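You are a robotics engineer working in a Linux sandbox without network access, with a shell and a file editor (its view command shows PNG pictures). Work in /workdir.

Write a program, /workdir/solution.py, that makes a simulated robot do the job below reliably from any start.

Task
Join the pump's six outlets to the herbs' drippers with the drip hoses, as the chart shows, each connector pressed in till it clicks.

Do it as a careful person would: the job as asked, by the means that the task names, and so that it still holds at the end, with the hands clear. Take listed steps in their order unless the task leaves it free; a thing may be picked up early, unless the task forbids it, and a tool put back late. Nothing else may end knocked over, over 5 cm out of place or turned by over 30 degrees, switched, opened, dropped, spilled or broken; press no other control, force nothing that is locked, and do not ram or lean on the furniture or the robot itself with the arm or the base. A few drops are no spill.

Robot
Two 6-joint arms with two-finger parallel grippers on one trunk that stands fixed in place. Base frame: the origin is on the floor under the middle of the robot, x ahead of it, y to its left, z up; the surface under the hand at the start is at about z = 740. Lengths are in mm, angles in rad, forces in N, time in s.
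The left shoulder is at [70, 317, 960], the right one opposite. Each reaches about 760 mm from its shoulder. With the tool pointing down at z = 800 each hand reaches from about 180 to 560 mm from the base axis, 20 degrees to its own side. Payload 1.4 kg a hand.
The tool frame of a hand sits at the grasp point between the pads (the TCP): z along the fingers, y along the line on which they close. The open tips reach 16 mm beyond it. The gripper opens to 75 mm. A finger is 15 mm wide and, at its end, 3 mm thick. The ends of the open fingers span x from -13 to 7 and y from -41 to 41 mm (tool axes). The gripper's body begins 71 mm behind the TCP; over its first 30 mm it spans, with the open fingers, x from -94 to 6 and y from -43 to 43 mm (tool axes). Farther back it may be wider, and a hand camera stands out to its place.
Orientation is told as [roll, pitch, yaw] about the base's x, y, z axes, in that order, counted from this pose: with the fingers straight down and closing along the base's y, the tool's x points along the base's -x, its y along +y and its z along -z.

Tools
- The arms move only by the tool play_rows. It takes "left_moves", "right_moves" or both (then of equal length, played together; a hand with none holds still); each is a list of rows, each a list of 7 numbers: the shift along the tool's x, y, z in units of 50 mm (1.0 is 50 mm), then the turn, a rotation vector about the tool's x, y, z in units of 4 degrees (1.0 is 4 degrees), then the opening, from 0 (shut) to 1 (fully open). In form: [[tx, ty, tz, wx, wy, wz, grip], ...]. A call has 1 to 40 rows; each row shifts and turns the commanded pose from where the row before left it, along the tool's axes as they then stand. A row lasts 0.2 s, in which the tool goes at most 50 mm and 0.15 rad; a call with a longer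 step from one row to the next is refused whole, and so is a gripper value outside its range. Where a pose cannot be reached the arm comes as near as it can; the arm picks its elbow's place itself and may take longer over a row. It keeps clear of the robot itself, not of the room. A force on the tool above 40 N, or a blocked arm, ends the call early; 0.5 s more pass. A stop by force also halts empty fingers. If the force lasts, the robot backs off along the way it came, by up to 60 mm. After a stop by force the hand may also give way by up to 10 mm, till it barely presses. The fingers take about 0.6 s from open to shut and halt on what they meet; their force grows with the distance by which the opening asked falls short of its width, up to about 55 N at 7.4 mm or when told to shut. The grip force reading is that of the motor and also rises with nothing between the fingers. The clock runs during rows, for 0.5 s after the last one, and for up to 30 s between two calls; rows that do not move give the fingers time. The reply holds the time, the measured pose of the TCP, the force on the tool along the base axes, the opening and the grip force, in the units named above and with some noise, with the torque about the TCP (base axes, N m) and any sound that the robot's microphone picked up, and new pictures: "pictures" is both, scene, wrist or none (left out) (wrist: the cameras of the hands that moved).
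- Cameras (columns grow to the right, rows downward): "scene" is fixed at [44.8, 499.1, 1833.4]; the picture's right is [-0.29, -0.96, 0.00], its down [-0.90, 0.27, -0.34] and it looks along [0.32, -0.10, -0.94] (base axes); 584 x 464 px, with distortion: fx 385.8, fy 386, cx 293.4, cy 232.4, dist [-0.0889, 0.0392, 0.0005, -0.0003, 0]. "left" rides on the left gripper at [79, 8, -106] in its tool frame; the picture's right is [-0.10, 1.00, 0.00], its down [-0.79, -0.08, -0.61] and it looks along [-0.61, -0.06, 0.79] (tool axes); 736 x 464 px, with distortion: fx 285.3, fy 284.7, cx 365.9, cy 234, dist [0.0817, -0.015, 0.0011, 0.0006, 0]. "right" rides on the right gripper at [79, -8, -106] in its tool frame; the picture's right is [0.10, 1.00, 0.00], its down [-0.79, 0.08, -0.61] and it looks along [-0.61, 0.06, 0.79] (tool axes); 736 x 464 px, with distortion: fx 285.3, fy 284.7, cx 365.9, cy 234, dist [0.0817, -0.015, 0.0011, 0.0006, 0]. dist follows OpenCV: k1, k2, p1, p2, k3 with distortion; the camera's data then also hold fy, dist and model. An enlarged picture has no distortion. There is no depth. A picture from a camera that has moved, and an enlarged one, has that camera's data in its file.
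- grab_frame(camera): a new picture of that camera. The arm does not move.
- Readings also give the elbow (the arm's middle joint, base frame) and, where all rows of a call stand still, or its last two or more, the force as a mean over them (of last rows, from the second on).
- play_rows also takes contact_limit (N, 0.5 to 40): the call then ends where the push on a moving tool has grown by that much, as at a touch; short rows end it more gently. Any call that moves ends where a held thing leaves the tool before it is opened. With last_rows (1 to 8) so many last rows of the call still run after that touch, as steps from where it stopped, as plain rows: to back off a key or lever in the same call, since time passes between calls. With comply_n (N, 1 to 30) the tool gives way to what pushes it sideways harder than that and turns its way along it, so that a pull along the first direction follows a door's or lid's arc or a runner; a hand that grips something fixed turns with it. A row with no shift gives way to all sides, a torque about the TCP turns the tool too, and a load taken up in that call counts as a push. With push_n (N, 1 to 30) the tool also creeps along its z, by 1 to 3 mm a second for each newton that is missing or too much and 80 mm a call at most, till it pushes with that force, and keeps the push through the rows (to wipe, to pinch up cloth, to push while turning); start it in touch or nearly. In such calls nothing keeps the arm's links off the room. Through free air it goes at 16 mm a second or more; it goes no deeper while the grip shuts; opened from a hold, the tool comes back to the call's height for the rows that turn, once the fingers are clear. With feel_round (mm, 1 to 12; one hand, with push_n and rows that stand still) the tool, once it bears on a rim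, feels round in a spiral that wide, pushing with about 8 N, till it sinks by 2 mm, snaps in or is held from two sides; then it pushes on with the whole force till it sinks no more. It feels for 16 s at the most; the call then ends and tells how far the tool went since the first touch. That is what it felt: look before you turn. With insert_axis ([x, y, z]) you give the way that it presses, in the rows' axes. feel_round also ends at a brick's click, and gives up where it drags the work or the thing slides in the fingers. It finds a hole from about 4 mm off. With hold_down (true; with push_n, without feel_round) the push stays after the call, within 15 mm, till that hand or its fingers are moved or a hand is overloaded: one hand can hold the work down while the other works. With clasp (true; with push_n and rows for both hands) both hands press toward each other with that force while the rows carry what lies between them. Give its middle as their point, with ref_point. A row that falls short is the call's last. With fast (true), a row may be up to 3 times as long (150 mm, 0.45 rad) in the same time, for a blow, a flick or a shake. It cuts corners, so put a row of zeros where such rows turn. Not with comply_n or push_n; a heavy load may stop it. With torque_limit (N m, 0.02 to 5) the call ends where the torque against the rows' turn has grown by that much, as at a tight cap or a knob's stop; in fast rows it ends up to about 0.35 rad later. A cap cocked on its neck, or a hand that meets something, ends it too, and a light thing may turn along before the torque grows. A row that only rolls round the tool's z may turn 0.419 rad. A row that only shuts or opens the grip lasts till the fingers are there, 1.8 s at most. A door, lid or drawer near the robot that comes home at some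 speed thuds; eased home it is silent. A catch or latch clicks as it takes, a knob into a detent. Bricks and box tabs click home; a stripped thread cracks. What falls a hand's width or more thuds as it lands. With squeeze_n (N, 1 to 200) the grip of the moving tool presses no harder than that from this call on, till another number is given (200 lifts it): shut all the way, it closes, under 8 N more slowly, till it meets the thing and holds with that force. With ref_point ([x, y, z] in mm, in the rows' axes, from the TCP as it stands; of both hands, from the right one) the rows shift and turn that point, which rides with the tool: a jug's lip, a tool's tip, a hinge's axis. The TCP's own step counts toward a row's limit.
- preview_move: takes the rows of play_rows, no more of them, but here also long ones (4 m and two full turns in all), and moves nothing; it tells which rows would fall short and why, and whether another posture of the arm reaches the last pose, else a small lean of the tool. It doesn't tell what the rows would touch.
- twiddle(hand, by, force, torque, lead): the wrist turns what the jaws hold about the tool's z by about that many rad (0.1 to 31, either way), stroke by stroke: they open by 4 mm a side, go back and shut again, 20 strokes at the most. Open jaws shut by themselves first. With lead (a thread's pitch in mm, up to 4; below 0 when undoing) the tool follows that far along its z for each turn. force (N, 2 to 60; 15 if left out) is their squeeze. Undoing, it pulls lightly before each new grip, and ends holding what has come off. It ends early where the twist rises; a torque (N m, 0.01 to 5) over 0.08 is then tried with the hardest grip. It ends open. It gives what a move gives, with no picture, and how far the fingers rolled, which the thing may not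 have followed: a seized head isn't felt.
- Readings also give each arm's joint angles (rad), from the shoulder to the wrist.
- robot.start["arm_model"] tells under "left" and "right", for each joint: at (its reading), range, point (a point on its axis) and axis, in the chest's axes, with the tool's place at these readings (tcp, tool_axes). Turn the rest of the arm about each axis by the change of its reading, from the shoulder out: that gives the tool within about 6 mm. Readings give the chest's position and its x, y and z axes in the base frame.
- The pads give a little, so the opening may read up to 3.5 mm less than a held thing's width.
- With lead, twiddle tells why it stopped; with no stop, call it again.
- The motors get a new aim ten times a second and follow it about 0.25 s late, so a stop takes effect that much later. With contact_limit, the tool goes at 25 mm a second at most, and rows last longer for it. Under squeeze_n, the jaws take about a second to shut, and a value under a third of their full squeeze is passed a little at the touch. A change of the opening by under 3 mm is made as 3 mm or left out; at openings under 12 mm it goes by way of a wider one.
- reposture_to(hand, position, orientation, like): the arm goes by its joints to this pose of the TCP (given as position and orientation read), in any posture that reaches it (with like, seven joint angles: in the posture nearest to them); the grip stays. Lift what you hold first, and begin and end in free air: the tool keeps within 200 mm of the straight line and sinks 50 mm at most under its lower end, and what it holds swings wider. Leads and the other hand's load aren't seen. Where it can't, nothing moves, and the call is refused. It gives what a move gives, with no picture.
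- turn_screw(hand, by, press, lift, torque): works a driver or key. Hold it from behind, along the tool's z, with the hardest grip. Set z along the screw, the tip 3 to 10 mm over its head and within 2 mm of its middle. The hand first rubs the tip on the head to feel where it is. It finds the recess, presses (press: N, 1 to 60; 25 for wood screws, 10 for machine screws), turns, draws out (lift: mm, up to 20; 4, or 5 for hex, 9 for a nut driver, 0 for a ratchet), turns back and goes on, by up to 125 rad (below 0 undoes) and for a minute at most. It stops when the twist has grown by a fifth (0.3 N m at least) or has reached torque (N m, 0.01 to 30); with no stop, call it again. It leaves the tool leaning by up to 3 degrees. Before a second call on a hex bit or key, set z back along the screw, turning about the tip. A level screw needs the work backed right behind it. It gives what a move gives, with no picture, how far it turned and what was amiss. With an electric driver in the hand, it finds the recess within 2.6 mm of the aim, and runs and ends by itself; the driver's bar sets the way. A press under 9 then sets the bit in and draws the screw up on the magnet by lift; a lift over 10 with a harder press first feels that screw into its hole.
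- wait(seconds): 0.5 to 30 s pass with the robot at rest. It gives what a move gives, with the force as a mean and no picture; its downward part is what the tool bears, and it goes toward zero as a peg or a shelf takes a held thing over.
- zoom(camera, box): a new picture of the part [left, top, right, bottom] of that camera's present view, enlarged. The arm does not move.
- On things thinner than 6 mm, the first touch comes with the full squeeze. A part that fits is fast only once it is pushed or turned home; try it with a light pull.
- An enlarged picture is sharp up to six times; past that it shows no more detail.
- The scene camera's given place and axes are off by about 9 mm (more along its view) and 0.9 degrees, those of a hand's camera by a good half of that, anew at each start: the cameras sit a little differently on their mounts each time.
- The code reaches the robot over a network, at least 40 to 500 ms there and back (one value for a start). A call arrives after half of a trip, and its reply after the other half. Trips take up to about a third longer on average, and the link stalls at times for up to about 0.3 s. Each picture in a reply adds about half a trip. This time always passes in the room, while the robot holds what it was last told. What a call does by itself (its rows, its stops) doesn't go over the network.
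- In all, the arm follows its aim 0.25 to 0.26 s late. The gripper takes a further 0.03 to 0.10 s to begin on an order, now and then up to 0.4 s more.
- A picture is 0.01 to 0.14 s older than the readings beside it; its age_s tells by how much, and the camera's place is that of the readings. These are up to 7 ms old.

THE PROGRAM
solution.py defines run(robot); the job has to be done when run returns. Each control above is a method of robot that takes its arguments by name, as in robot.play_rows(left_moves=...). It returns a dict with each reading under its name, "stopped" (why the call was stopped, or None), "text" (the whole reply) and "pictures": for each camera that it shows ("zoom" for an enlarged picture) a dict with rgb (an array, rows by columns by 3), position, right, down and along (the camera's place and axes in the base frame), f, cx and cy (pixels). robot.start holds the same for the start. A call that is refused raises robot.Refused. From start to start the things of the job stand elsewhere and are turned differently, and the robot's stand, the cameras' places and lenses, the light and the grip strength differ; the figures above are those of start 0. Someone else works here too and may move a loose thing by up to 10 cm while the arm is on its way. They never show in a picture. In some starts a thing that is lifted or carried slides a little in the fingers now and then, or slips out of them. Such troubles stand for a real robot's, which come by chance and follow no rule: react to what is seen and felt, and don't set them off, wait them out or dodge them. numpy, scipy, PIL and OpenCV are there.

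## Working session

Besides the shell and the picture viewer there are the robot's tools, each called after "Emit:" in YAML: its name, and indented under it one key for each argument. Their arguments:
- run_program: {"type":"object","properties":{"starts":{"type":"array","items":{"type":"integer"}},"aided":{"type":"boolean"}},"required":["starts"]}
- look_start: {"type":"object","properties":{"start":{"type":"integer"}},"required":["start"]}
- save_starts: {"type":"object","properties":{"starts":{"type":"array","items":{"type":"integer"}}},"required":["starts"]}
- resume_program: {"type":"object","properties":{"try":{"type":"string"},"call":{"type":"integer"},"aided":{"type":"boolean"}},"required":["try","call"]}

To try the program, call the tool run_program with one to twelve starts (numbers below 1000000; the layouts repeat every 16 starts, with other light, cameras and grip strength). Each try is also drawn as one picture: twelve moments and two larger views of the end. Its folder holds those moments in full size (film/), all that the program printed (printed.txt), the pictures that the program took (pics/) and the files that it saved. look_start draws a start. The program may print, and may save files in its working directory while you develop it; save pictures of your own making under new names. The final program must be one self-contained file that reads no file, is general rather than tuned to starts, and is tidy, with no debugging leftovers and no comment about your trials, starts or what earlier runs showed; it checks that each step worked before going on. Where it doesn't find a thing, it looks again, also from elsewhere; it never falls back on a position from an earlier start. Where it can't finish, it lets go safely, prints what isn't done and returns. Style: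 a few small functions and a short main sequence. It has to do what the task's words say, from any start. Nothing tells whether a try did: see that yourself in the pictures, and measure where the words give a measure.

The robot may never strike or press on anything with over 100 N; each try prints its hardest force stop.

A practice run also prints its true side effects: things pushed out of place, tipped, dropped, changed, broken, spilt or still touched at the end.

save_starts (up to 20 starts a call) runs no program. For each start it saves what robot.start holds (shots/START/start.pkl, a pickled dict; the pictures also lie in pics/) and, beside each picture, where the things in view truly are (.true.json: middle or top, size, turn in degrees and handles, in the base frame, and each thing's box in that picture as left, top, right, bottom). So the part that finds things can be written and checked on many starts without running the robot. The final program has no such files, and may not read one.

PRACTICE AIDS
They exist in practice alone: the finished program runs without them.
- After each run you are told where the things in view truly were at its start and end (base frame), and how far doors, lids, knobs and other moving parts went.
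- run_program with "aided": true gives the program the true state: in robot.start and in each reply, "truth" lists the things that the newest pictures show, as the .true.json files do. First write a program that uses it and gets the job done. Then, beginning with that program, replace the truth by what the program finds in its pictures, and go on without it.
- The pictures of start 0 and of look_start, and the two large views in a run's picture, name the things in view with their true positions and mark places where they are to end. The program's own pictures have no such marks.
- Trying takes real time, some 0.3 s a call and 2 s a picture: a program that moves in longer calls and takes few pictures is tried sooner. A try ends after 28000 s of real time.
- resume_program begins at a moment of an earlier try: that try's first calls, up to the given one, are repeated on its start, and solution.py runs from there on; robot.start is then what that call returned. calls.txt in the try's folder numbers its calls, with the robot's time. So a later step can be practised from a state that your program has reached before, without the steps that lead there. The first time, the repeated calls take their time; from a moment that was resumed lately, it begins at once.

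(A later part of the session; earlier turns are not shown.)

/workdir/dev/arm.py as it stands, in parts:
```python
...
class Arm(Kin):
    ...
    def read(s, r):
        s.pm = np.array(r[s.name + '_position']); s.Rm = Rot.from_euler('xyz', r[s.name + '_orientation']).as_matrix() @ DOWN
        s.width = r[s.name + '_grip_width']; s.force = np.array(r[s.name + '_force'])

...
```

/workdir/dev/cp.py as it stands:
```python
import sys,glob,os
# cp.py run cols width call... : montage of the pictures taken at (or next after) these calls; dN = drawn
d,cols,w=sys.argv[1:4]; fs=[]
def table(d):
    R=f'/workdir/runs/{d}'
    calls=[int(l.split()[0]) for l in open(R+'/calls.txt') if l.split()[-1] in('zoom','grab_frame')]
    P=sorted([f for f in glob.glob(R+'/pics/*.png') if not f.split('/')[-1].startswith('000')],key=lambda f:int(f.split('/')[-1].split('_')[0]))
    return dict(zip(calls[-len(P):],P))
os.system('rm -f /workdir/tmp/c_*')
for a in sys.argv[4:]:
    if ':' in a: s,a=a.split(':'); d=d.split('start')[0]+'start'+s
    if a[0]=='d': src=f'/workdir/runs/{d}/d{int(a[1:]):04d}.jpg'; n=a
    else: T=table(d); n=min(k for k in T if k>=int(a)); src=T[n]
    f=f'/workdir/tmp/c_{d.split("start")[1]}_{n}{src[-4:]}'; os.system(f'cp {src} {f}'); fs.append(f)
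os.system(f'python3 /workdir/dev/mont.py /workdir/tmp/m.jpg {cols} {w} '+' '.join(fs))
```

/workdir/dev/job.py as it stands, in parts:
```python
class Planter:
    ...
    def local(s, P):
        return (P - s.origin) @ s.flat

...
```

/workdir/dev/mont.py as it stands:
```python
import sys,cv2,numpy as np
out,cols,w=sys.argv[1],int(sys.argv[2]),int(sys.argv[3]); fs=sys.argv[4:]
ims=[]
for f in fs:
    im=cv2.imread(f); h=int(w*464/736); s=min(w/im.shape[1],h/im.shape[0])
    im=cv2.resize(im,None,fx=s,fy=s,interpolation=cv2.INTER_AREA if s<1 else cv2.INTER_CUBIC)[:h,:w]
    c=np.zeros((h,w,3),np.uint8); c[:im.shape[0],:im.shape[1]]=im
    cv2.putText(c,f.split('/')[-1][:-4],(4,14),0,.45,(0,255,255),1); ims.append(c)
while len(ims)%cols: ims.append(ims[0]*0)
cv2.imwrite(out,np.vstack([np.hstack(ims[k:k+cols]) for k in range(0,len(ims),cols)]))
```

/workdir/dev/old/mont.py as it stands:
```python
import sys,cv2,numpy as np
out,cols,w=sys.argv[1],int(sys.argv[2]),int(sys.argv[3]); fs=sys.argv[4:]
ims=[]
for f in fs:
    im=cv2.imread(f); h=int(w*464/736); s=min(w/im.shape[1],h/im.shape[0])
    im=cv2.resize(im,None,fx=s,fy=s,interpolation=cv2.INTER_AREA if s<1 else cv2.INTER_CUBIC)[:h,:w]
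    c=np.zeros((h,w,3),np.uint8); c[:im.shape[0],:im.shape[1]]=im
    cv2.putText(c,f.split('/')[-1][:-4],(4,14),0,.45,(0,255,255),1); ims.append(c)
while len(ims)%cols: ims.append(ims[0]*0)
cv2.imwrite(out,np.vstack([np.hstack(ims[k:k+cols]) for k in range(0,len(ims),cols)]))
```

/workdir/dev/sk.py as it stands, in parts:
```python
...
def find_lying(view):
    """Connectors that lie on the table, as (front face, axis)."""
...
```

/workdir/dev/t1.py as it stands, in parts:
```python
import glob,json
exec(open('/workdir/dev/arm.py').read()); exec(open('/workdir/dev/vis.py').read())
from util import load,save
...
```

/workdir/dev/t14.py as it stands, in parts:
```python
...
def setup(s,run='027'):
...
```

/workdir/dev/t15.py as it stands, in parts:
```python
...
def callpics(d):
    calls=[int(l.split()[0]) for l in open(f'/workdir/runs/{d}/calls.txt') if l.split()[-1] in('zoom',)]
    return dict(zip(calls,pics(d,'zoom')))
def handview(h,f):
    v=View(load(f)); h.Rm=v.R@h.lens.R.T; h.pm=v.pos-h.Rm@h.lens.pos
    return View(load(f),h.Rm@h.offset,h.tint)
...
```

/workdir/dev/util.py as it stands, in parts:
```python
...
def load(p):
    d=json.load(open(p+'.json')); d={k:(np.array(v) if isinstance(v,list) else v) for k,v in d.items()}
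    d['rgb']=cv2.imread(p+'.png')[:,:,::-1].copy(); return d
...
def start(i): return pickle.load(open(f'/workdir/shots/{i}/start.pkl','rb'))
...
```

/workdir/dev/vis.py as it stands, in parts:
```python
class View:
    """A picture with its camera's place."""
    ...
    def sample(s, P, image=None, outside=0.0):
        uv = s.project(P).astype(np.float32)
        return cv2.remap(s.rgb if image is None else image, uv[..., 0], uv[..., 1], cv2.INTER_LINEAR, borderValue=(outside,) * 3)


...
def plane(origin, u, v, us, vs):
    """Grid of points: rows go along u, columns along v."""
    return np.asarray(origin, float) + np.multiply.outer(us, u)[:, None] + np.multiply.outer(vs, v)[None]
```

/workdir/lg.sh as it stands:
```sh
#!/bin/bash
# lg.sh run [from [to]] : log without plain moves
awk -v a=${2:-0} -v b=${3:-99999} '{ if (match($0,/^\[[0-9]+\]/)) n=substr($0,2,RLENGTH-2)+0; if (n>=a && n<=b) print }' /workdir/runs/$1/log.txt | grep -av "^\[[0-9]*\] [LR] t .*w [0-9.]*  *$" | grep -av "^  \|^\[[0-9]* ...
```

```bash
cd /workdir; grep -a "pump" runs/031_start*/log.txt | awk 'NR%2==0' | cut -c1-110; python3 dev/cp.py 031_start2 3 600 d41 d73 d108 113 d151 d166 d206 d208 d221
```

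```text
runs/031_start0/log.txt:[14] pump [311.75 331.99 792.57] [ 0.2  -0.69 -5.71] [ 0  1  2  3  4  5  6  7  8  9 10
runs/031_start1/log.txt:[12] pump [353.95 246.01 794.06] [-1.44 -1.47  5.85] [ 0  1  2  3  4  5  6  7  8  9 10
runs/031_start10/log.txt:[12] pump [317.75 288.62 792.63] [-0.4  -4.56 -1.67] [ 0  1  2  3  4  5  6  7  8  9 1
runs/031_start12/log.txt:[12] pump [332.88 278.22 791.39] [-2.21  1.47  1.07] [ 0  1  2  3  4  5  6  7  8  9 1
runs/031_start2/log.txt:[12] pump [303.87 331.03 792.81] [ 1.7  -5.75 -1.43] [ 0  1  2  3  4  5  6  7  8  9 10
runs/031_start3/log.txt:[12] pump [347.03 287.83 792.43] [1.75 0.42 3.06] [ 0  1  2  3  4  5  6  7  8  9 10 11
runs/031_start5/log.txt:[12] pump [332.25 332.2  794.03] [ 1.49 -6.44 -1.47] [ 0  1  2  3  4  5  6  7  8  9 10
```

View /workdir/tmp/m.jpg

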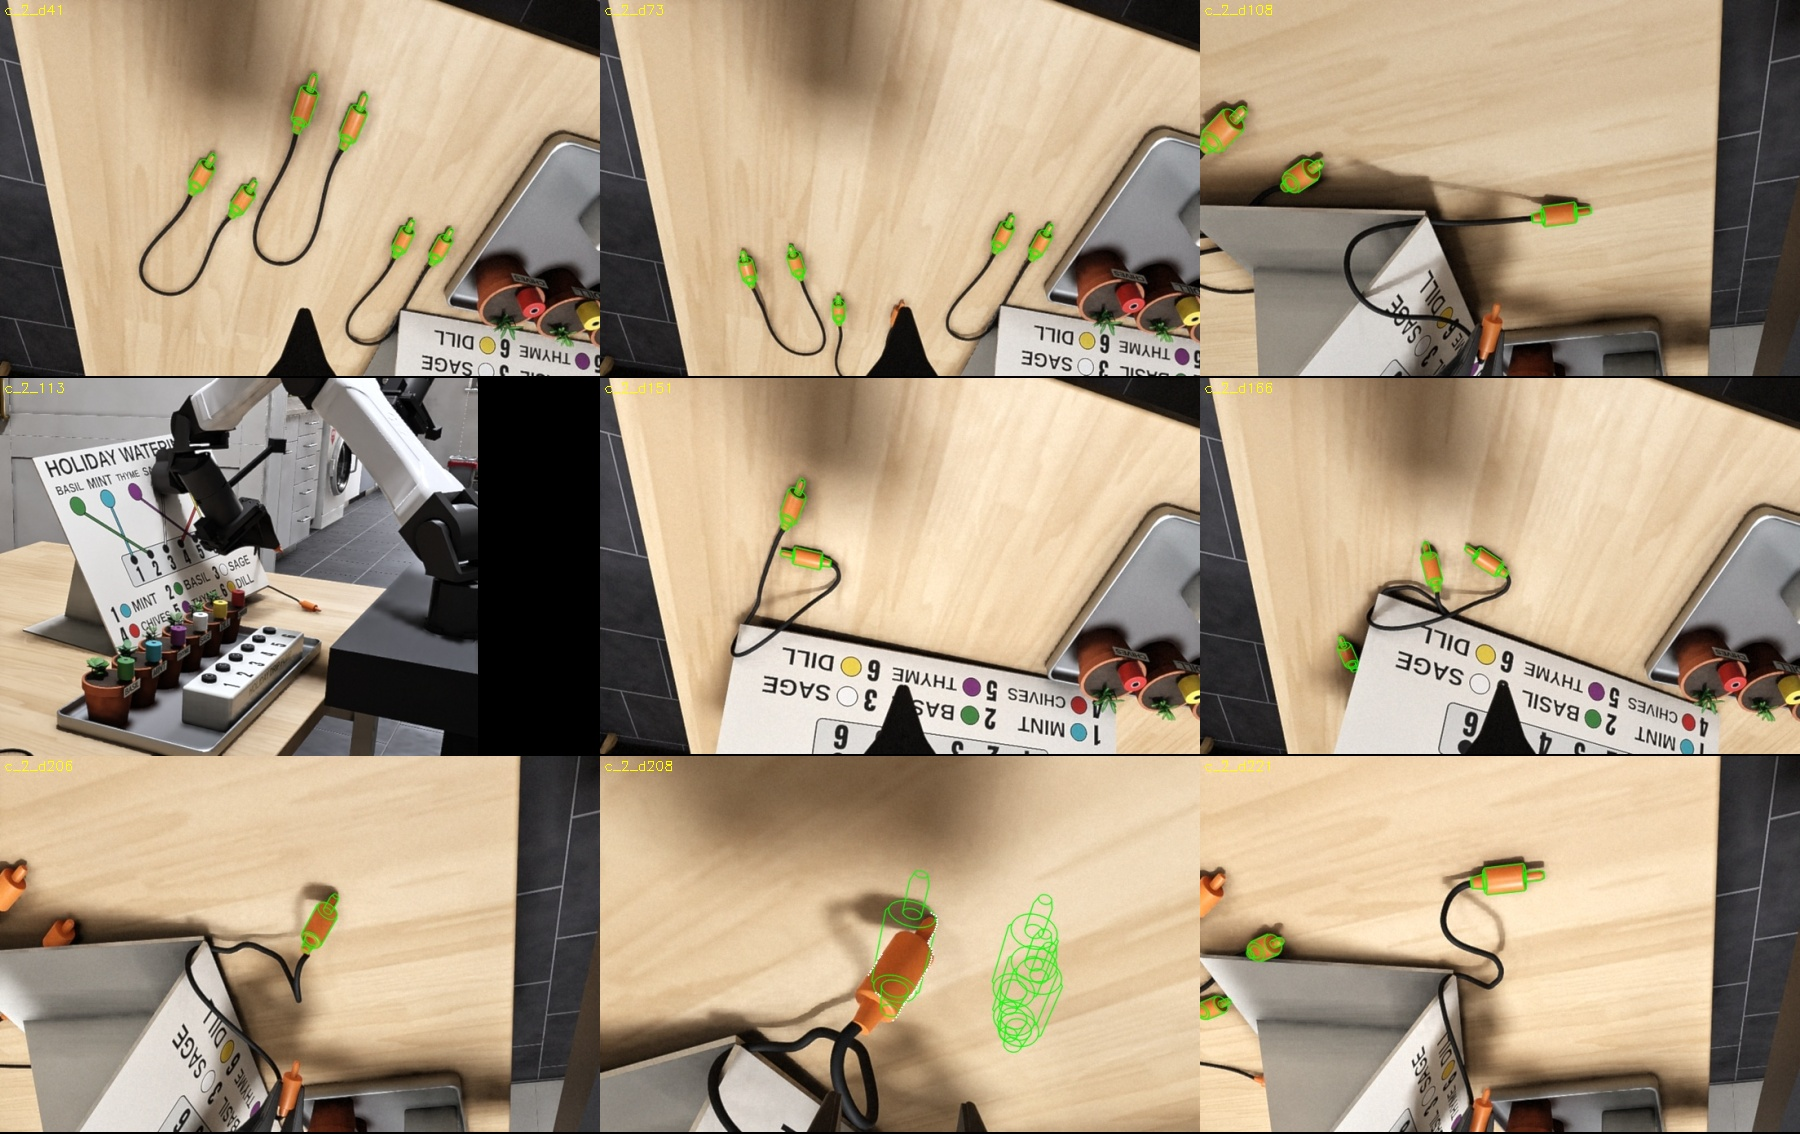

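```bash
cd /workdir; cat runs/031_start2/printed.txt | tail -5; awk '{ if (match($0,/^\[[0-9]+\]/)) n=substr($0,2,RLENGTH-2)+0; if (n>=73 && n<=108) print }' runs/031_start2/log.txt | grep -av "seen\|lying" | cut -c1-190; python3 dev/cp.py 031_start2 4 450 75 82 92 94 104 108; cat shots/2/pics/*scene.true.json | python3 -c "
import json,sys
d=json.load(sys.stdin)
for t in (d if isinstance(d,list) else d.get('things',d)): print(str(t)[:200])" | head -20
```

```text
<run_path>.Trouble: too many steps
[73] best (array([375.68,  42.97, 752.26]), array([-1.  , -0.04, -0.02]), -32) 0.34542677
[74] R t 110.5 8 cmd [354.8  42.2 833.2] err [-0.1 -0.4  0.4] [-0.   0.1 -0. ] F [-1.9 -4.   0.1] w 25.8  
[75] fit [369.59  50.64 750.03] [-1.   -0.03 -0.03] moved [-6.09  7.67 -2.23] 0.91
[76] R t 111.8 2 cmd [348.7  49.9 779. ] err [ 0.7  1.  -0.6] [0.1 0.1 0.3] F [-1.3 -2.9  1. ] w 25.8  
[77] fit [367.52  52.23 750.66] [-1.   -0.03 -0.03] moved [-2.07  1.6   0.63] 0.92
[78] R t 113.3 3 cmd [346.6  51.5 766.6] err [1.  0.8 0.6] [0.2 0.3 0. ] F [-0.2 -0.3  0.8] w 20.1  
[79] R t 114.1 1 cmd [346.6  51.5 764. ] err [ 0.8  0.4 -0.2] [ 0.1  0.3 -0. ] F [ 0.6 -0.6  1.1] w 20.1  
[80] R t 115.0 1 cmd [346.6  51.5 761.4] err [0.8 0.3 0.6] [-0.   0.3 -0.1] F [-2.7 -3.   5.7] w 20.1  
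[81] R t 116.0 2 cmd [346.6  51.5 764. ] err [ 1.2  0.4 -1.2] [-0.   0.3 -0.1] F [-0.5 -0.7  0.6] w 20.1  
[82] fit [369.18  52.3  750.17] [-1.   -0.03 -0.04] moved [ 1.65  0.07 -0.49] 0.9
[83] R t 117.1 1 cmd [348.3  51.6 764. ] err [ 1.2  1.7 -0.7] [ 0.1  0.2 -0.1] F [-1.4 -2.3  0.2] w 20.1  
[84] R t 118.9 6 cmd [348.3  51.6 764. ] err [ 1.3  1.3 -0.3] [ 0.1  0.2 -0.2] F [ 0.1  0.2 -0.6] w 20.1  
[85] R t 120.2 2 cmd [348.3  51.6 764. ] err [ 1.2  1.4 -0.3] [ 0.1  0.3 -0.2] F [-0.4  0.6  0.2] w 8.2  
[86] R t 122.4 8 cmd [356.3  51.9 761. ] err [1.3 1.4 1. ] [ 0.2  0.  -0.4] F [-1.3  0.   3.5] w 8.2  
[86] clasp pin (array([-3.53, -1.36, 16.14]), array([ 0.87, -0.01, -0.49]))
[87] R t 123.6 2 cmd [356.3  51.9 761. ] err [1.2 0.7 1.2] [ 0.1 -0.2  0. ] F [0.2 1.1 4.5] w 3.4  
[88] R t 124.9 3 cmd [356.3  51.9 801. ] err [ 1.3  1.2 -2.5] [-0.2  0.1  0.1] F [-0.2 -0.5 -1.6] w 3.7  
[88] meeting (65, 40, 170) 0.16702521951117094
[89] R t 126.2 3 cmd [356.3  51.9 880. ] err [ 1.4  0.2 -2. ] [-0.3  0.2  0.1] F [ 0.2 -1.  -1.9] w 3.7  
[90] R t 128.3 6 cmd [ 356.3   51.9 1070. ] err [-2.6 -0.1 -2.8] [-0.4  1.   0.2] F [-3.1 -4.9 -4.7] w 3.7  
[91] R t 131.7 14 cmd [319.9 -88.1 929.5] err [ 1.2 -1.7 -0.9] [-0.4  0.1 -0.5] F [ 0.5 -1.1  1.4] w 3.7  
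[92] L t 135.5 16 cmd [ 337.5  -56.9 1022.4] err [-1.2  0.3  1.1] [ 0.  -0.2  0. ] F [-3.4  3.4 -2.5] w 36.0  
[93]    truth [([328.0, -71.0, 941.0], 42)]
[93] fit [324.3  -86.47 934.09] [-0.26 -0.61 -0.75] moved [ -5.14 -10.99   5.1 ] 0.87
[94] L t 137.2 4 cmd [330.2 -70.2 985.6] err [1.1 0.1 0. ] [ 0.1 -0.1 -0.1] F [ 2.1 -1.5  1.3] w 36.0  
[95]    truth [([328.0, -71.0, 941.0], 42)]
[95] fit [321.53 -87.31 934.89] [-0.26 -0.62 -0.74] moved [-2.77 -0.84  0.8 ] 0.86
[96] L t 138.9 4 cmd [326.7 -74.5 955.1] err [ 0.3 -0.1  0.2] [-0.  -0.   0.1] F [ 1.8 -1.1  0.4] w 36.0  
[97]    truth [([328.0, -71.0, 941.0], 42)]
[97] fit [319.78 -87.3  934.64] [-0.26 -0.63 -0.74] moved [-1.75  0.01 -0.25] 0.85
[98] L t 140.0 1 cmd [324.9 -74.5 954.8] err [ 0.8  0.8 -0.4] [ 0.1 -0.   0.1] F [ 2.1 -1.6 -0.2] w 36.0  
[99]    truth [([328.0, -71.0, 941.0], 42)]
[99] fit [319.73 -87.32 935.11] [-0.26 -0.63 -0.74] moved [-0.05 -0.02  0.47] 0.85
[99] clasp rear (array([ 5.53,  0.42, 23.72]), array([0.31, 0.  , 0.95]))
[100] L t 141.4 2 cmd [324.9 -74.5 954.8] err [-0.3  0.   1.2] [ 0.1 -0.  -0. ] F [ 1.1 -0.5 -0.5] w 12.6  
[101] R t 142.7 2 cmd [319.9 -88.1 929.5] err [ 1.5 -1.5 -0.9] [ 0.1 -0.1 -0.3] F [-0.2 -0.1  0.9] w 21.8  
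[102] R t 144.3 5 cmd [ 286.2 -160.7  922.4] err [ 0.9  0.6 -1. ] [ 0.2  0.1 -0.2] F [ 0.2  0.  -1.9] w 21.8  
[103] R t 146.4 7 cmd [ 264.4 -276.9  970. ] err [ 1.4  1.4 -0.6] [ 0.2  0.  -0. ] F [-2.   1.  -1.5] w 0.0  
[104]    truth [([328.0, -71.0, 940.0], 42)]
[104] landing (array([ 285.  , -159.63,  740.  ]), 55) 0.07527745331547986 True
[105] L t 148.4 4 cmd [ 324.9  -74.5 1070. ] err [ 1.   2.7 -1.8] [ 0.3 -0.1  0.1] F [-3.9  2.3 -3.8] w 12.6  
[106] L t 155.2 31 cmd [ 310.8 -122.8  860. ] err [ 0.4 -0.   3.5] [-0.2 -0.   0.2] F [-2.6  2.2  0.9] w 12.6  
[107] L t 157.1 6 cmd [353.8 -61.3 845. ] err [ 0.7 -1.7  1. ] [-0.2 -0.1  0.1] F [-3.6  1.3  0.4] w 12.6  
[108]    truth [([356.0, -63.0, 835.0], 53)]
{'name': 'drip hose', 'centre': [377.0, -65.0, 742.0], 'corners': [[434.0, -88.0, 742.0], [437.0, -53.0, 742.0], [306.0, -39.0, 747.0], [303.0, -80.0, 747.0]], 'top_z': 747.0, 'box': [370, 210, 421, 2
{'name': 'hose connector', 'centre': [282.0, -78.0, 747.0], 'size': [14.0, 14.0, 43.0], 'yaw': 83.0, 'tilt': 90, 'foot_top_z': [740.0, 754.0], 'box': [421, 215, 438, 222]}
{'name': 'hose connector', 'centre': [285.0, -38.0, 747.0], 'size': [14.0, 14.0, 43.0], 'yaw': -92.0, 'tilt': 90, 'foot_top_z': [740.0, 754.0], 'box': [415, 218, 432, 225]}
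{'name': 'drip hose', 'centre': [299.0, 645.0, 742.0], 'corners': [[292.0, 584.0, 742.0], [346.0, 705.0, 747.0], [309.0, 720.0, 747.0], [260.0, 598.0, 742.0]], 'top_z': 747.0, 'box': [234, 325, 323, 3
{'name': 'hose connector', 'centre': [316.0, 739.0, 747.0], 'size': [14.0, 14.0, 43.0], 'yaw': -25.0, 'tilt': 90, 'foot_top_z': [740.0, 754.0], 'box': [220, 360, 251, 376]}
{'name': 'hose connector', 'centre': [354.0, 724.0, 747.0], 'size': [14.0, 14.0, 43.0], 'yaw': 160.0, 'tilt': 90, 'foot_top_z': [740.0, 754.0], 'box': [205, 347, 235, 362]}
{'name': 'drip hose', 'centre': [430.0, 663.0, 742.0], 'corners': [[412.0, 605.0, 742.0], [447.0, 604.0, 742.0], [450.0, 736.0, 747.0], [410.0, 736.0, 747.0]], 'top_z': 747.0, 'box': [163, 306, 237, 3
{'name': 'hose connector', 'centre': [410.0, 756.0, 747.0], 'size': [14.0, 14.0, 43.0], 'yaw': -2.0, 'tilt': 90, 'foot_top_z': [740.0, 754.0], 'box': [160, 345, 185, 363]}
{'name': 'hose connector', 'centre': [450.0, 756.0, 747.0], 'size': [14.0, 14.0, 43.0], 'yaw': -178.0, 'tilt': 90, 'foot_top_z': [740.0, 754.0], 'box': [139, 337, 164, 354]}
{'name': 'drip hose', 'centre': [506.0, 684.0, 742.0], 'corners': [[490.0, 625.0, 742.0], [525.0, 625.0, 742.0], [524.0, 757.0, 747.0], [483.0, 756.0, 747.0]], 'top_z': 747.0, 'box': [116, 300, 192, 3
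{'name': 'hose connector', 'centre': [483.0, 777.0, 747.0], 'size': [14.0, 14.0, 43.0], 'yaw': 0.0, 'tilt': 90, 'foot_top_z': [740.0, 754.0], 'box': [112, 337, 137, 354]}
{'name': 'hose connector', 'centre': [523.0, 778.0, 747.0], 'size': [14.0, 14.0, 43.0], 'yaw': -176.0, 'tilt': 90, 'foot_top_z': [740.0, 754.0], 'box': [92, 331, 117, 347]}
{'name': 'drip hose', 'centre': [470.0, 62.0, 744.0], 'corners': [[528.0, 41.0, 744.0], [529.0, 76.0, 749.0], [397.0, 86.0, 747.0], [398.0, 46.0, 747.0]], 'top_z': 750.0}
{'name': 'hose connector', 'centre': [377.0, 46.0, 747.0], 'size': [14.0, 14.0, 43.0], 'yaw': -70.0, 'tilt': 90, 'foot_top_z': [740.0, 754.0], 'box': [370, 221, 387, 227]}
{'name': 'hose connector', 'centre': [376.0, 85.0, 747.0], 'size': [14.0, 14.0, 43.0], 'yaw': 94.0, 'tilt': 90, 'foot_top_z': [740.0, 754.0], 'box': [368, 225, 380, 230]}
{'name': 'drip hose', 'centre': [454.0, -164.0, 742.0], 'corners': [[502.0, -202.0, 742.0], [516.0, -170.0, 742.0], [394.0, -119.0, 747.0], [379.0, -157.0, 747.0]], 'top_z': 747.0, 'box': [359, 198, 4
```

View /workdir/tmp/m.jpg

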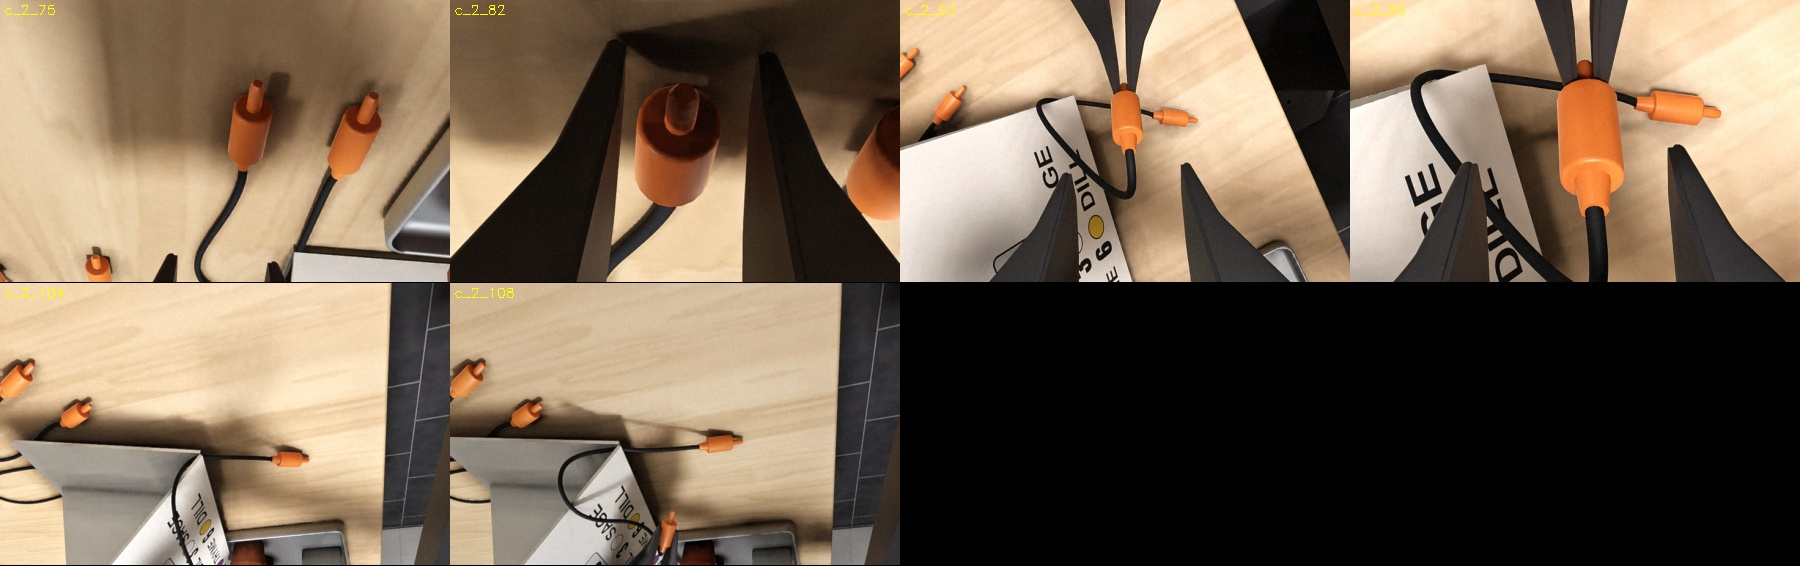

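```bash
cd /workdir; W=150 ./lg.sh 031_start3 381 430 | grep -v "truth\|fit " | cut -c1-150; python3 dev/cp.py 031_start3 3 600 41 384 386 402 418 424
```

```text
[381] JOINED 0 7
[384] lying (([461.8 , 54.47, 773.51]), ([-0.84, -0.55, -0.06])) 0.0
[384] lying (([488.49, 24.42, 767.98]), ([-0.85, -0.53, -0.05])) 0.0
[384] best (([488.49, 24.42, 767.98]), ([-0.85, -0.53, -0.05]), -32) 0.3161065
[399] clasp pin (([-6.43, -1.21, 14.15]), ([ 0.89, 0. , -0.45]))
[401] meeting (70, 50, 150) 0.11411345653784453
[414] clasp rear (([ 2.57, -0.12, 23.38]), ([ 0.3 , -0. , 0.95]))
[419] landing (([ 325. , -199.99, 740. ]), 55) 0.24312801639991308 True
[428] TROUBLE the second end does not lie free advance>take_second_end
```

View /workdir/tmp/m.jpg

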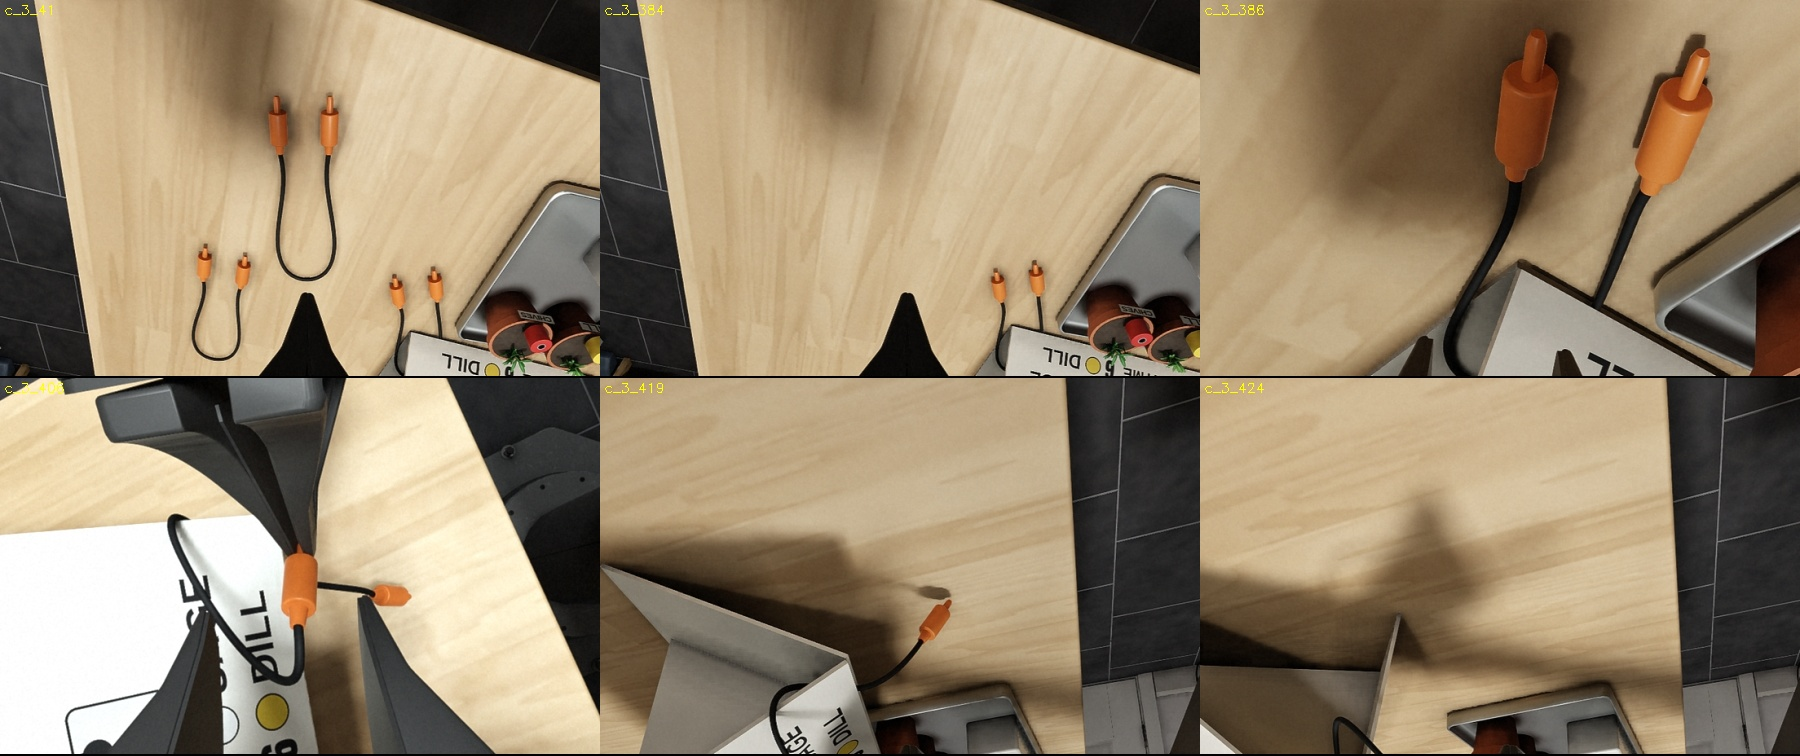

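```bash
cd /workdir; python3 - <<'E'
import json,glob
for s in range(16):
    seen={}
    for f in glob.glob(f'shots/{s}/pics/*.true.json'):
        d=json.load(open(f))
        for t in (d if isinstance(d,list) else d.get('things',d)):
            if 'connector' not in t['name']: seen[(t['name'],tuple(t['centre']))]=t
    print(s,[(k[0][:5],[int(v) for v in k[1]],t.get('top_z')) for k,t in seen.items() if k[0]!='drip hose' or t.get('top_z')>747 or k[1][2]>742], len(seen))
E
```

```text
0 [('drip ', [376, -34, 743], 747.0), ('drip ', [444, -9, 743], 747.0)] 6
1 [('drip ', [499, -119, 744], 749.0), ('drip ', [440, -155, 743], 747.0)] 6
2 [('drip ', [470, 62, 744], 750.0)] 6
3 [('drip ', [427, 619, 744], 747.0), ('drip ', [547, 64, 745], 749.0)] 6
4 [('drip ', [349, -40, 743], 747.0), ('drip ', [435, -43, 743], 747.0)] 6
5 [('drip ', [370, -88, 743], 747.0), ('drip ', [481, -115, 743], 747.0)] 6
6 [('drip ', [382, 723, 743], 747.0), ('drip ', [436, 726, 743], 747.0)] 6
7 [] 6
8 [('drip ', [431, -120, 744], 747.0)] 6
9 [] 6
10 [('drip ', [367, -82, 745], 748.0), ('drip ', [410, -57, 743], 747.0), ('drip ', [469, -134, 743], 747.0)] 6
11 [('drip ', [529, -53, 743], 750.0), ('drip ', [403, -71, 743], 747.0)] 6
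12 [] 6
13 [('drip ', [513, -68, 743], 748.0), ('drip ', [440, -11, 744], 747.0)] 6
14 [('drip ', [452, -63, 744], 748.0), ('drip ', [394, -14, 743], 747.0)] 6
15 [] 6
```

```bash
cd /workdir; cat dev/util.py | head -40; cat > dev/t19.py <<'E'
import sys,pickle,numpy as np,cv2
exec(open('/workdir/dev/arm.py').read()); exec(open('/workdir/dev/vis.py').read())
tiles=[]
for s in range(16):
    st=pickle.load(open(f'/workdir/shots/{s}/start.pkl','rb'))
    v=View(st['pictures']['right'])
    im=v.sample(plane((0,0,744),np.array([1.,0,0]),np.array([0,1.,0]),np.arange(680,230,-1.25),np.arange(250,-300,-1.25)))
    im=np.ascontiguousarray(np.uint8(im)[:,:,::-1]); cv2.putText(im,str(s),(5,25),0,0.8,(0,255,255),2); tiles.append(im)
cv2.imwrite('/workdir/tmp/m.jpg',np.vstack([np.hstack(tiles[k:k+4]) for k in range(0,16,4)]))
E
python3 dev/t19.py
```

```text
import json,cv2,numpy as np,pickle,sys
sys.path.insert(0,'/workdir/dev')
from kin import *
def load(p):
    d=json.load(open(p+'.json')); d={k:(np.array(v) if isinstance(v,list) else v) for k,v in d.items()}
    d['rgb']=cv2.imread(p+'.png')[:,:,::-1].copy(); return d
def KD(c): return np.array([[c['f'],0,c['cx']],[0,c.get('fy',c['f']),c['cy']],[0,0,1.]]),np.array(c.get('dist',np.zeros(5)),float)
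def CR(c): return np.array([c['right'],c['down'],c['along']]).T
def proj(c,P):
    P=np.asarray(P,float); X=(P.reshape(-1,3)-c['position'])@CR(c); K,D=KD(c)
    return cv2.projectPoints(X,np.zeros(3),np.zeros(3),K,D)[0].reshape(P.shape[:-1]+(2,))
def ray(c,uv):
    K,D=KD(c); x=cv2.undistortPoints(np.array(uv,float).reshape(-1,1,2),K,D).reshape(-1,2)
    d=np.c_[x,np.ones(len(x))]@CR(c).T; return d/np.linalg.norm(d,axis=1)[:,None]
def ortho(c,o,u,v,ur,vr,s):
    a,b=np.meshgrid(np.arange(ur[0],ur[1],1/s),np.arange(vr[0],vr[1],1/s))
    m=proj(c,np.array(o)+a[...,None]*np.array(u)+b[...,None]*np.array(v)).astype(np.float32)
    return cv2.remap(c['rgb'],m[...,0],m[...,1],cv2.INTER_CUBIC)
def grid(im,ur,vr,s,st=20):
    im=im.copy()
    for a in range(-1000,1000,st):
        if ur[0]<=a<ur[1]: x=int((a-ur[0])*s); im[::4,x]=(255,0,0); cv2.putText(im,str(a),(x+1,10),0,.35,(255,255,0))
        if vr[0]<=a<vr[1]: y=int((a-vr[0])*s); im[y,::4]=(255,0,0); cv2.putText(im,str(a),(0,y-1),0,.35,(255,255,0))
    return im
def save(p,im): cv2.imwrite(p,np.ascontiguousarray(im[:,:,::-1]))
def start(i): return pickle.load(open(f'/workdir/shots/{i}/start.pkl','rb'))
def drawc(im,v,face,axis,SHAPE,col=(0,255,0),s=1):
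    u=np.cross(axis,face-v.pos);u/=np.linalg.norm(u);w=np.cross(axis,u);A=np.linspace(0,2*np.pi,30)
    for part in SHAPE:
        for k,(a,r) in enumerate(part):
            if k in (0,len(part)-1): cv2.polylines(im,[np.int32(((v.project(face+a*axis+r*(np.outer(np.cos(A),u)+np.outer(np.sin(A),w)))+.5)*s-.5)*16)],True,col,1,cv2.LINE_AA,4)
        for sg in (1,-1): cv2.polylines(im,[np.int32(((v.project([face+a*axis+sg*r*u for a,r in part])+.5)*s-.5)*16)],False,col,1,cv2.LINE_AA,4)
```

View /workdir/tmp/m.jpg

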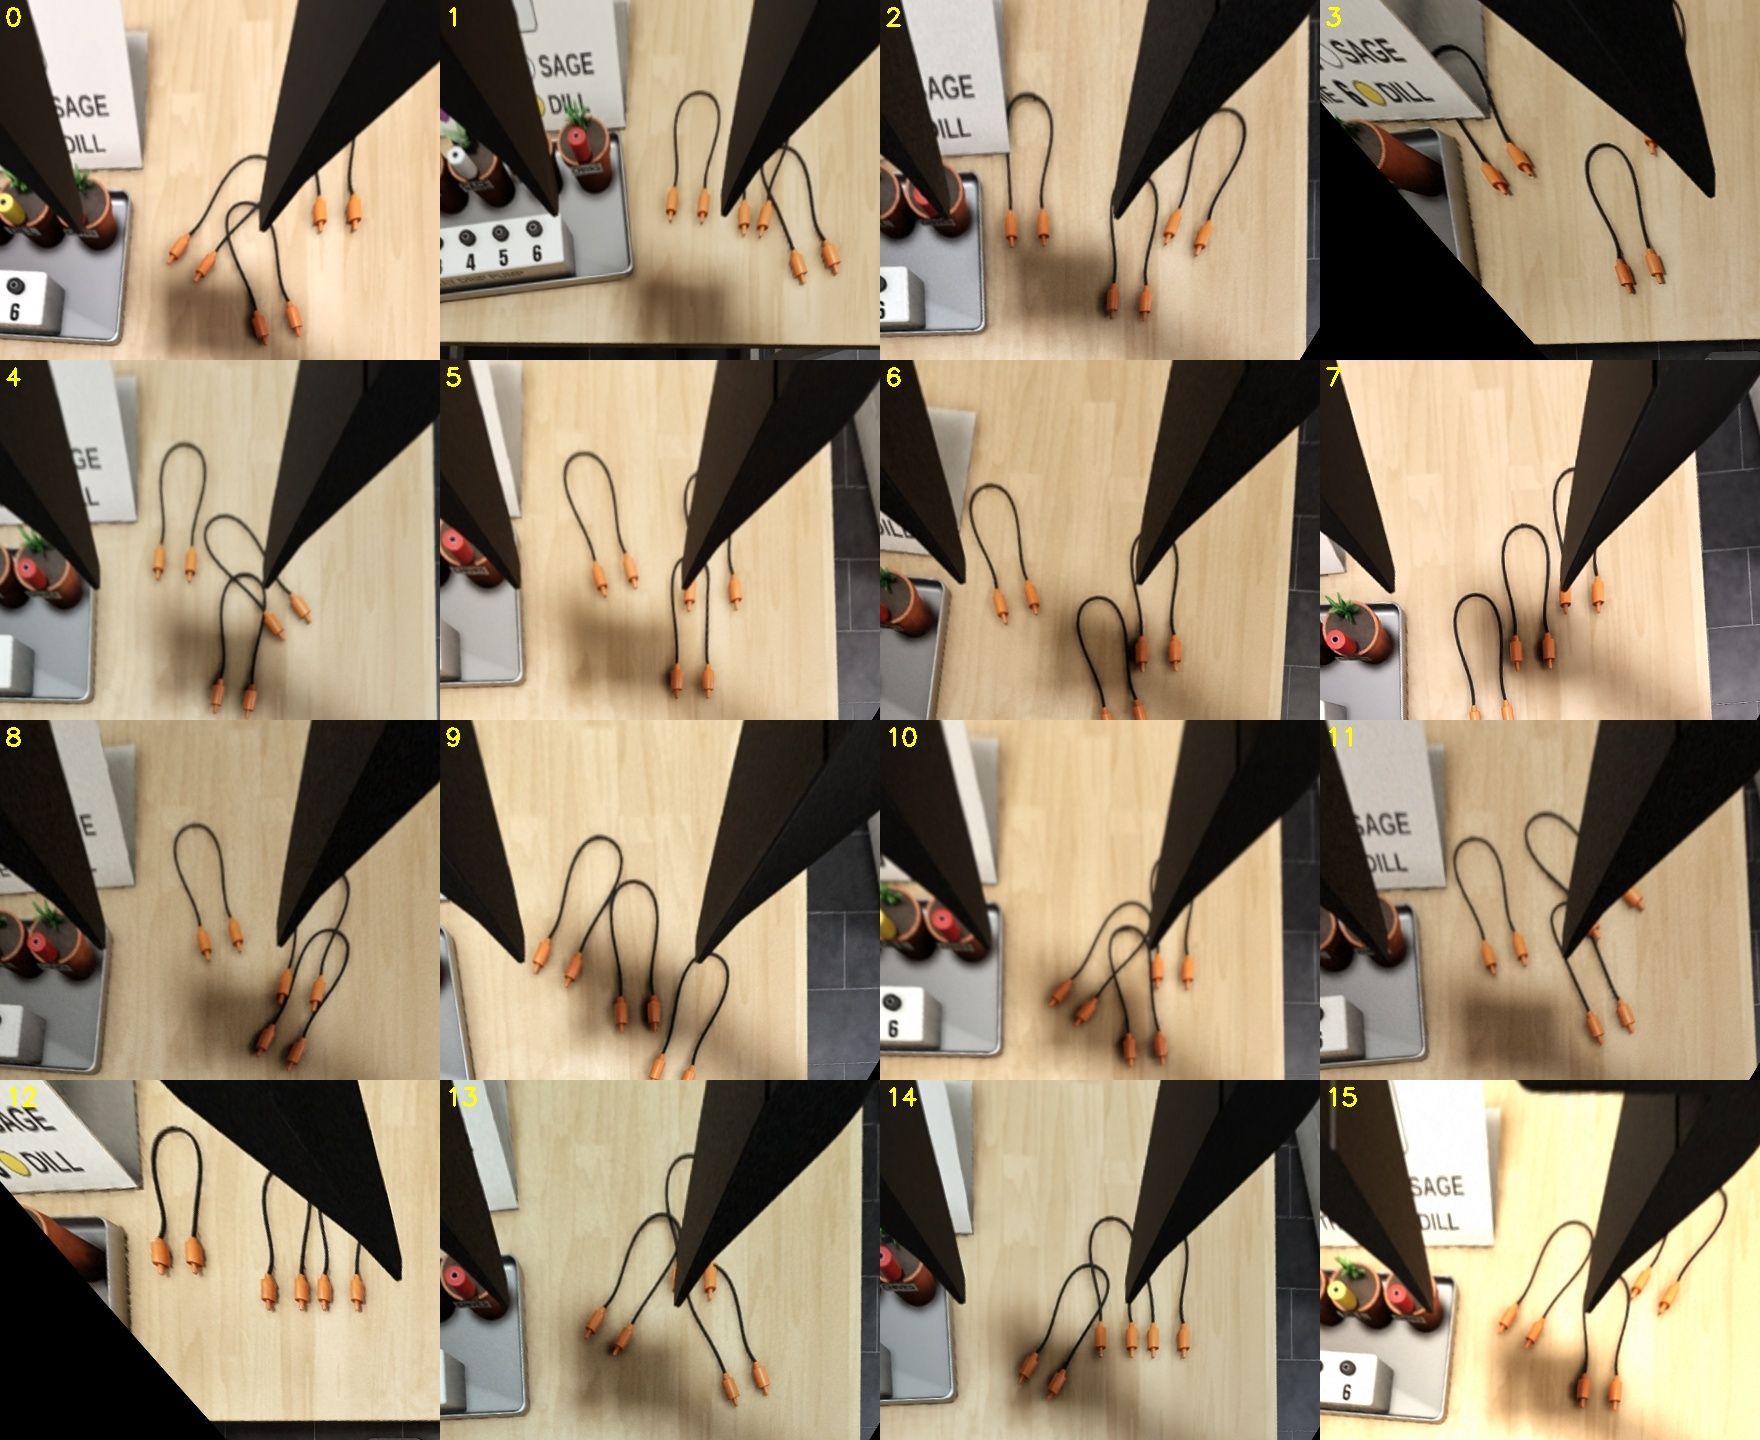

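```bash
cd /workdir; cat dev/t14.py dev/t15.py dev/res.py dev/ed.py; cat mk.sh
```

```text
import os; os.environ['PARTS']='arm vis con tray sk job dbg'
exec(open('/workdir/dev/off.py').read())
import pickle
def setup(s,run='027'):
    st=pickle.load(open(f'/workdir/shots/{s%16}/start.pkl','rb'))
    class Rb: start=st
    hs=[]
    for n in('left','right'):
        a=Arm.__new__(Arm); _init(a,Rb,n); hs.append(a)
    d=pickle.load(open(f'/workdir/runs/{run}_start{s}/state.pkl','rb'))
    pl=Planter.__new__(Planter); pl.__dict__=d['planter']
    for h in hs: h.offset,h.tint=d[h.name]
    return hs[0],hs[1],pl
if __name__=='__main__':
    L,R,pl=setup(9)
    print(L.L,L.w,L.r0,L.base,L.lo,L.hi,L.crank)
    for p in ([407.6,129.5,856.5],[418.6,151.9,864]):
        p=np.array(p);Ro=ori(64,35); W=p+Ro@L.w
        print(pl.room(p,Ro),(W-pl.origin)@pl.flat,np.degrees(L.ik(p,Ro)))
__name__='x'
exec(open('/workdir/dev/t14.py').read())
import re
def callpics(d):
    calls=[int(l.split()[0]) for l in open(f'/workdir/runs/{d}/calls.txt') if l.split()[-1] in('zoom',)]
    return dict(zip(calls,pics(d,'zoom')))
def handview(h,f):
    v=View(load(f)); h.Rm=v.R@h.lens.R.T; h.pm=v.pos-h.Rm@h.lens.pos
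    return View(load(f),h.Rm@h.offset,h.tint)
def nums(s): return [float(x) for x in re.findall(r'-?\d+\.\d*(?:e-?\d+)?',s)]
if len(sys.argv)>1:
  for s in (3,6,10):
    L,R,pl=setup(s); d=f'027_start{s}'; cp=callpics(d); lines=open(f'/workdir/runs/{d}/log.txt',errors='ignore').read().split('\n'); out=[]
    for i,l in enumerate(lines):
        m=re.match(r'\[(\d+)\] (held|poke rest)',l)
        if not m: continue
        n=int(m[1])
        if m[2]=='held':
            x=nums(l)
            if len(x)<7: continue
            held=np.array(x[:3]),unit(x[3:6]); kind='miss' if 'missed' in lines[i+1] else 'hov'
        else:
            if nums(l)[2]>-5 or n+1 not in cp: continue
            n+=1; kind='IN'
        v=handview(L,cp[n]); f,a=L.to_base(*held); w=unit(np.cross(a,np.cross(v.pos-f,a)))
        o=v.sample(plane(f+2.2*w,a,np.cross(a,w),np.arange(5,13,1.),np.linspace(-1,1,5)),v.orange).mean(1)
        print(s,n,kind,o.round(1))
import sys,pickle,base64
# res.py RUN body.py : build solution.py that resumes with the state of RUN
st=base64.b64encode(open(f'/workdir/runs/{sys.argv[1]}/state.pkl','rb').read()).decode()
open('/workdir/tmp/res_head.py','w').write(f'''

def revive(robot, lheld=None, rheld=None):
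    import pickle, base64
    d = pickle.loads(base64.b64decode("{st}"))
    left, right = Arm(robot, 'left'), Arm(robot, 'right')
    planter = Planter.__new__(Planter); planter.__dict__ = d['planter']; planter.clicked = set()
    for h in (left, right): h.offset, h.tint = d[h.name]
    if lheld: left.held, left.part, left.g = (np.array(lheld[:3]), unit(lheld[3:])), 'rear', 0
    if rheld: right.held, right.part, right.g = (np.array(rheld[:3]), unit(rheld[3:])), 'pin', 0
    return right, left, planter
''')
import os; os.system(f'cd /workdir; ./mk.sh dev/job.py tmp/res_head.py {sys.argv[2]}')
import re
def sub(f,a,b,n=1):
    f=f'/workdir/dev/{f}.py'; s=open(f).read(); assert a in s,(f,a); open(f,'w').write(s.replace(a,b) if n==0 else s.replace(a,b,n))
def fn(f,name,new):
    f=f'/workdir/dev/{f}.py'; s=open(f).read()
    i=re.search(r'^(def|class) '+name+r'[(:]',s,re.M).start(); j=re.search(r'\n\n\n|\Z',s[i:]).start()+i
    open(f,'w').write(s[:i]+new.strip('\n')+s[j:]+('' if j<len(s) else '\n') if new else s[:i]+s[j+3:])
#!/bin/bash
cd /workdir; cat dev/arm.py dev/vis.py dev/con.py dev/tray.py dev/sk.py "$@" dev/dbg.py > solution.py; python3 -m pyflakes solution.py 2>/dev/null; python3 -c "compile(open('solution.py').read(),'s','exec')"
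```

```bash
cd /workdir; cat >> dev/tray.py <<'E'


def chart_corner(view, origin, R):
    """Where the chart's right front corner stands on the table; None where it does not show."""
    backs, lefts = np.arange(100, 250), np.arange(-340, -140)
    rgb = view.sample(plane(origin, R[:, 0], R[:, 1], backs, lefts)) + 8
    tinge = 1 - rgb[..., 2] / rgb[..., 0]
    grey = np.float32(np.clip(2.5 - 3 * tinge / np.median(tinge[:, :50]), 0, 1) * (rgb[..., 0] > 0.4 * np.median(rgb[..., 0])))
    corner = np.full((30, 40), -1 / 800, np.float32)
    corner[:10, 20:], corner[10:, 20:] = -1 / 300, 1 / 400
    score = cv2.matchTemplate(grey, corner, cv2.TM_CCORR)
    i, j = np.unravel_index(score.argmax(), score.shape)
    view.dbg = rgb, grey, i + 10, j + 20, score.max()
    return origin + R @ [backs[i + 10], lefts[j + 20], 0] if score[i, j] > 0.6 else None
E
cat > dev/t20.py <<'E'
exec(open('/workdir/dev/t15.py').read())
tiles=[]
for run,s in [('031',k) for k in (0,1,2,3,5,10,12)]+[('028',6),('028',9)]:
    L,R,pl=setup(s,run); d=f'{run}_start{s}'; cp=callpics(d)
    n=int(re.search(r'\[(\d+)\] lying',open(f'/workdir/runs/{d}/log.txt',errors='ignore').read())[1])
    v=handview(R,cp[n]); c=chart_corner(v,pl.origin,pl.flat); rgb,g,i,j,sc=v.dbg
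    print(s,n,None if c is None else pl.local(c),sc)
    if c is not None:
        for f,a in find_lying(v):
            o,w=(f-c)@pl.flat,a@pl.flat
            if o[1]>-90: print('   ',o,w,o[1]-o[0]*w[1]/w[0])
    im=np.ascontiguousarray(np.uint8(np.hstack([np.clip(rgb,0,255),np.dstack([g*255]*3)]))[:,:,::-1]); cv2.circle(im,(int(j),int(i)),3,(0,255,0),1); tiles.append(im[::-1,::-1])
cv2.imwrite('/workdir/tmp/m.jpg',np.vstack([np.hstack(tiles[k:k+3]) for k in range(0,9,3)]))
E
python3 dev/t20.py
```

```text
0 43 [ 175. -249.    0.] 0.8926182
    [-116.19  -79.89   -2.53] [-0.87  0.5   0.02] -146.26290290377
    [-96.97 -45.86  -4.83] [-0.87  0.5   0.02] -101.70967980228026
1 41 [ 124. -246.    0.] 0.7842549
    [-109.25  -73.8   -13.84] [-0.97  0.22  0.04] -98.97570614440772
    [-102.11  -35.58  -13.61] [-0.97  0.22  0.05] -58.87751319752895
2 41 [ 191. -231.    0.] 0.9184475
    [-111.17  -54.9    11.37] [-1.   -0.07 -0.02] -47.139537429170026
    [-113.36  -15.2    10.57] [-1.   -0.08 -0.03] -6.329229147779381
3 41 [ 230. -203.    0.] 0.82854635
    [-125.88  -36.8    33.07] [-0.86 -0.51 -0.07] 37.35621108442275
    [-105.32  -70.67   31.45] [-0.87 -0.49 -0.08] -11.871080615288186
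5 41 [ 168. -160.    0.] 0.82666445
10 41 [ 177. -161.    0.] 0.90151787
12 41 [ 203. -204.    0.] 0.8930117
    [-102.49  -71.96    7.42] [-1.   -0.03 -0.01] -68.76063281135231
    [-103.13  -31.32    8.45] [-1.   -0.03 -0.  ] -28.731744284458
6 41 [ 199. -216.    0.] 0.8600432
    [-72.42 -71.88   3.71] [-0.95 -0.31  0.01] -48.26077995506204
9 41 [ 211. -192.    0.] 0.9215127
    [-107.95  -78.09   25.6 ] [-0.9   0.43 -0.02] -129.84692007085158
```

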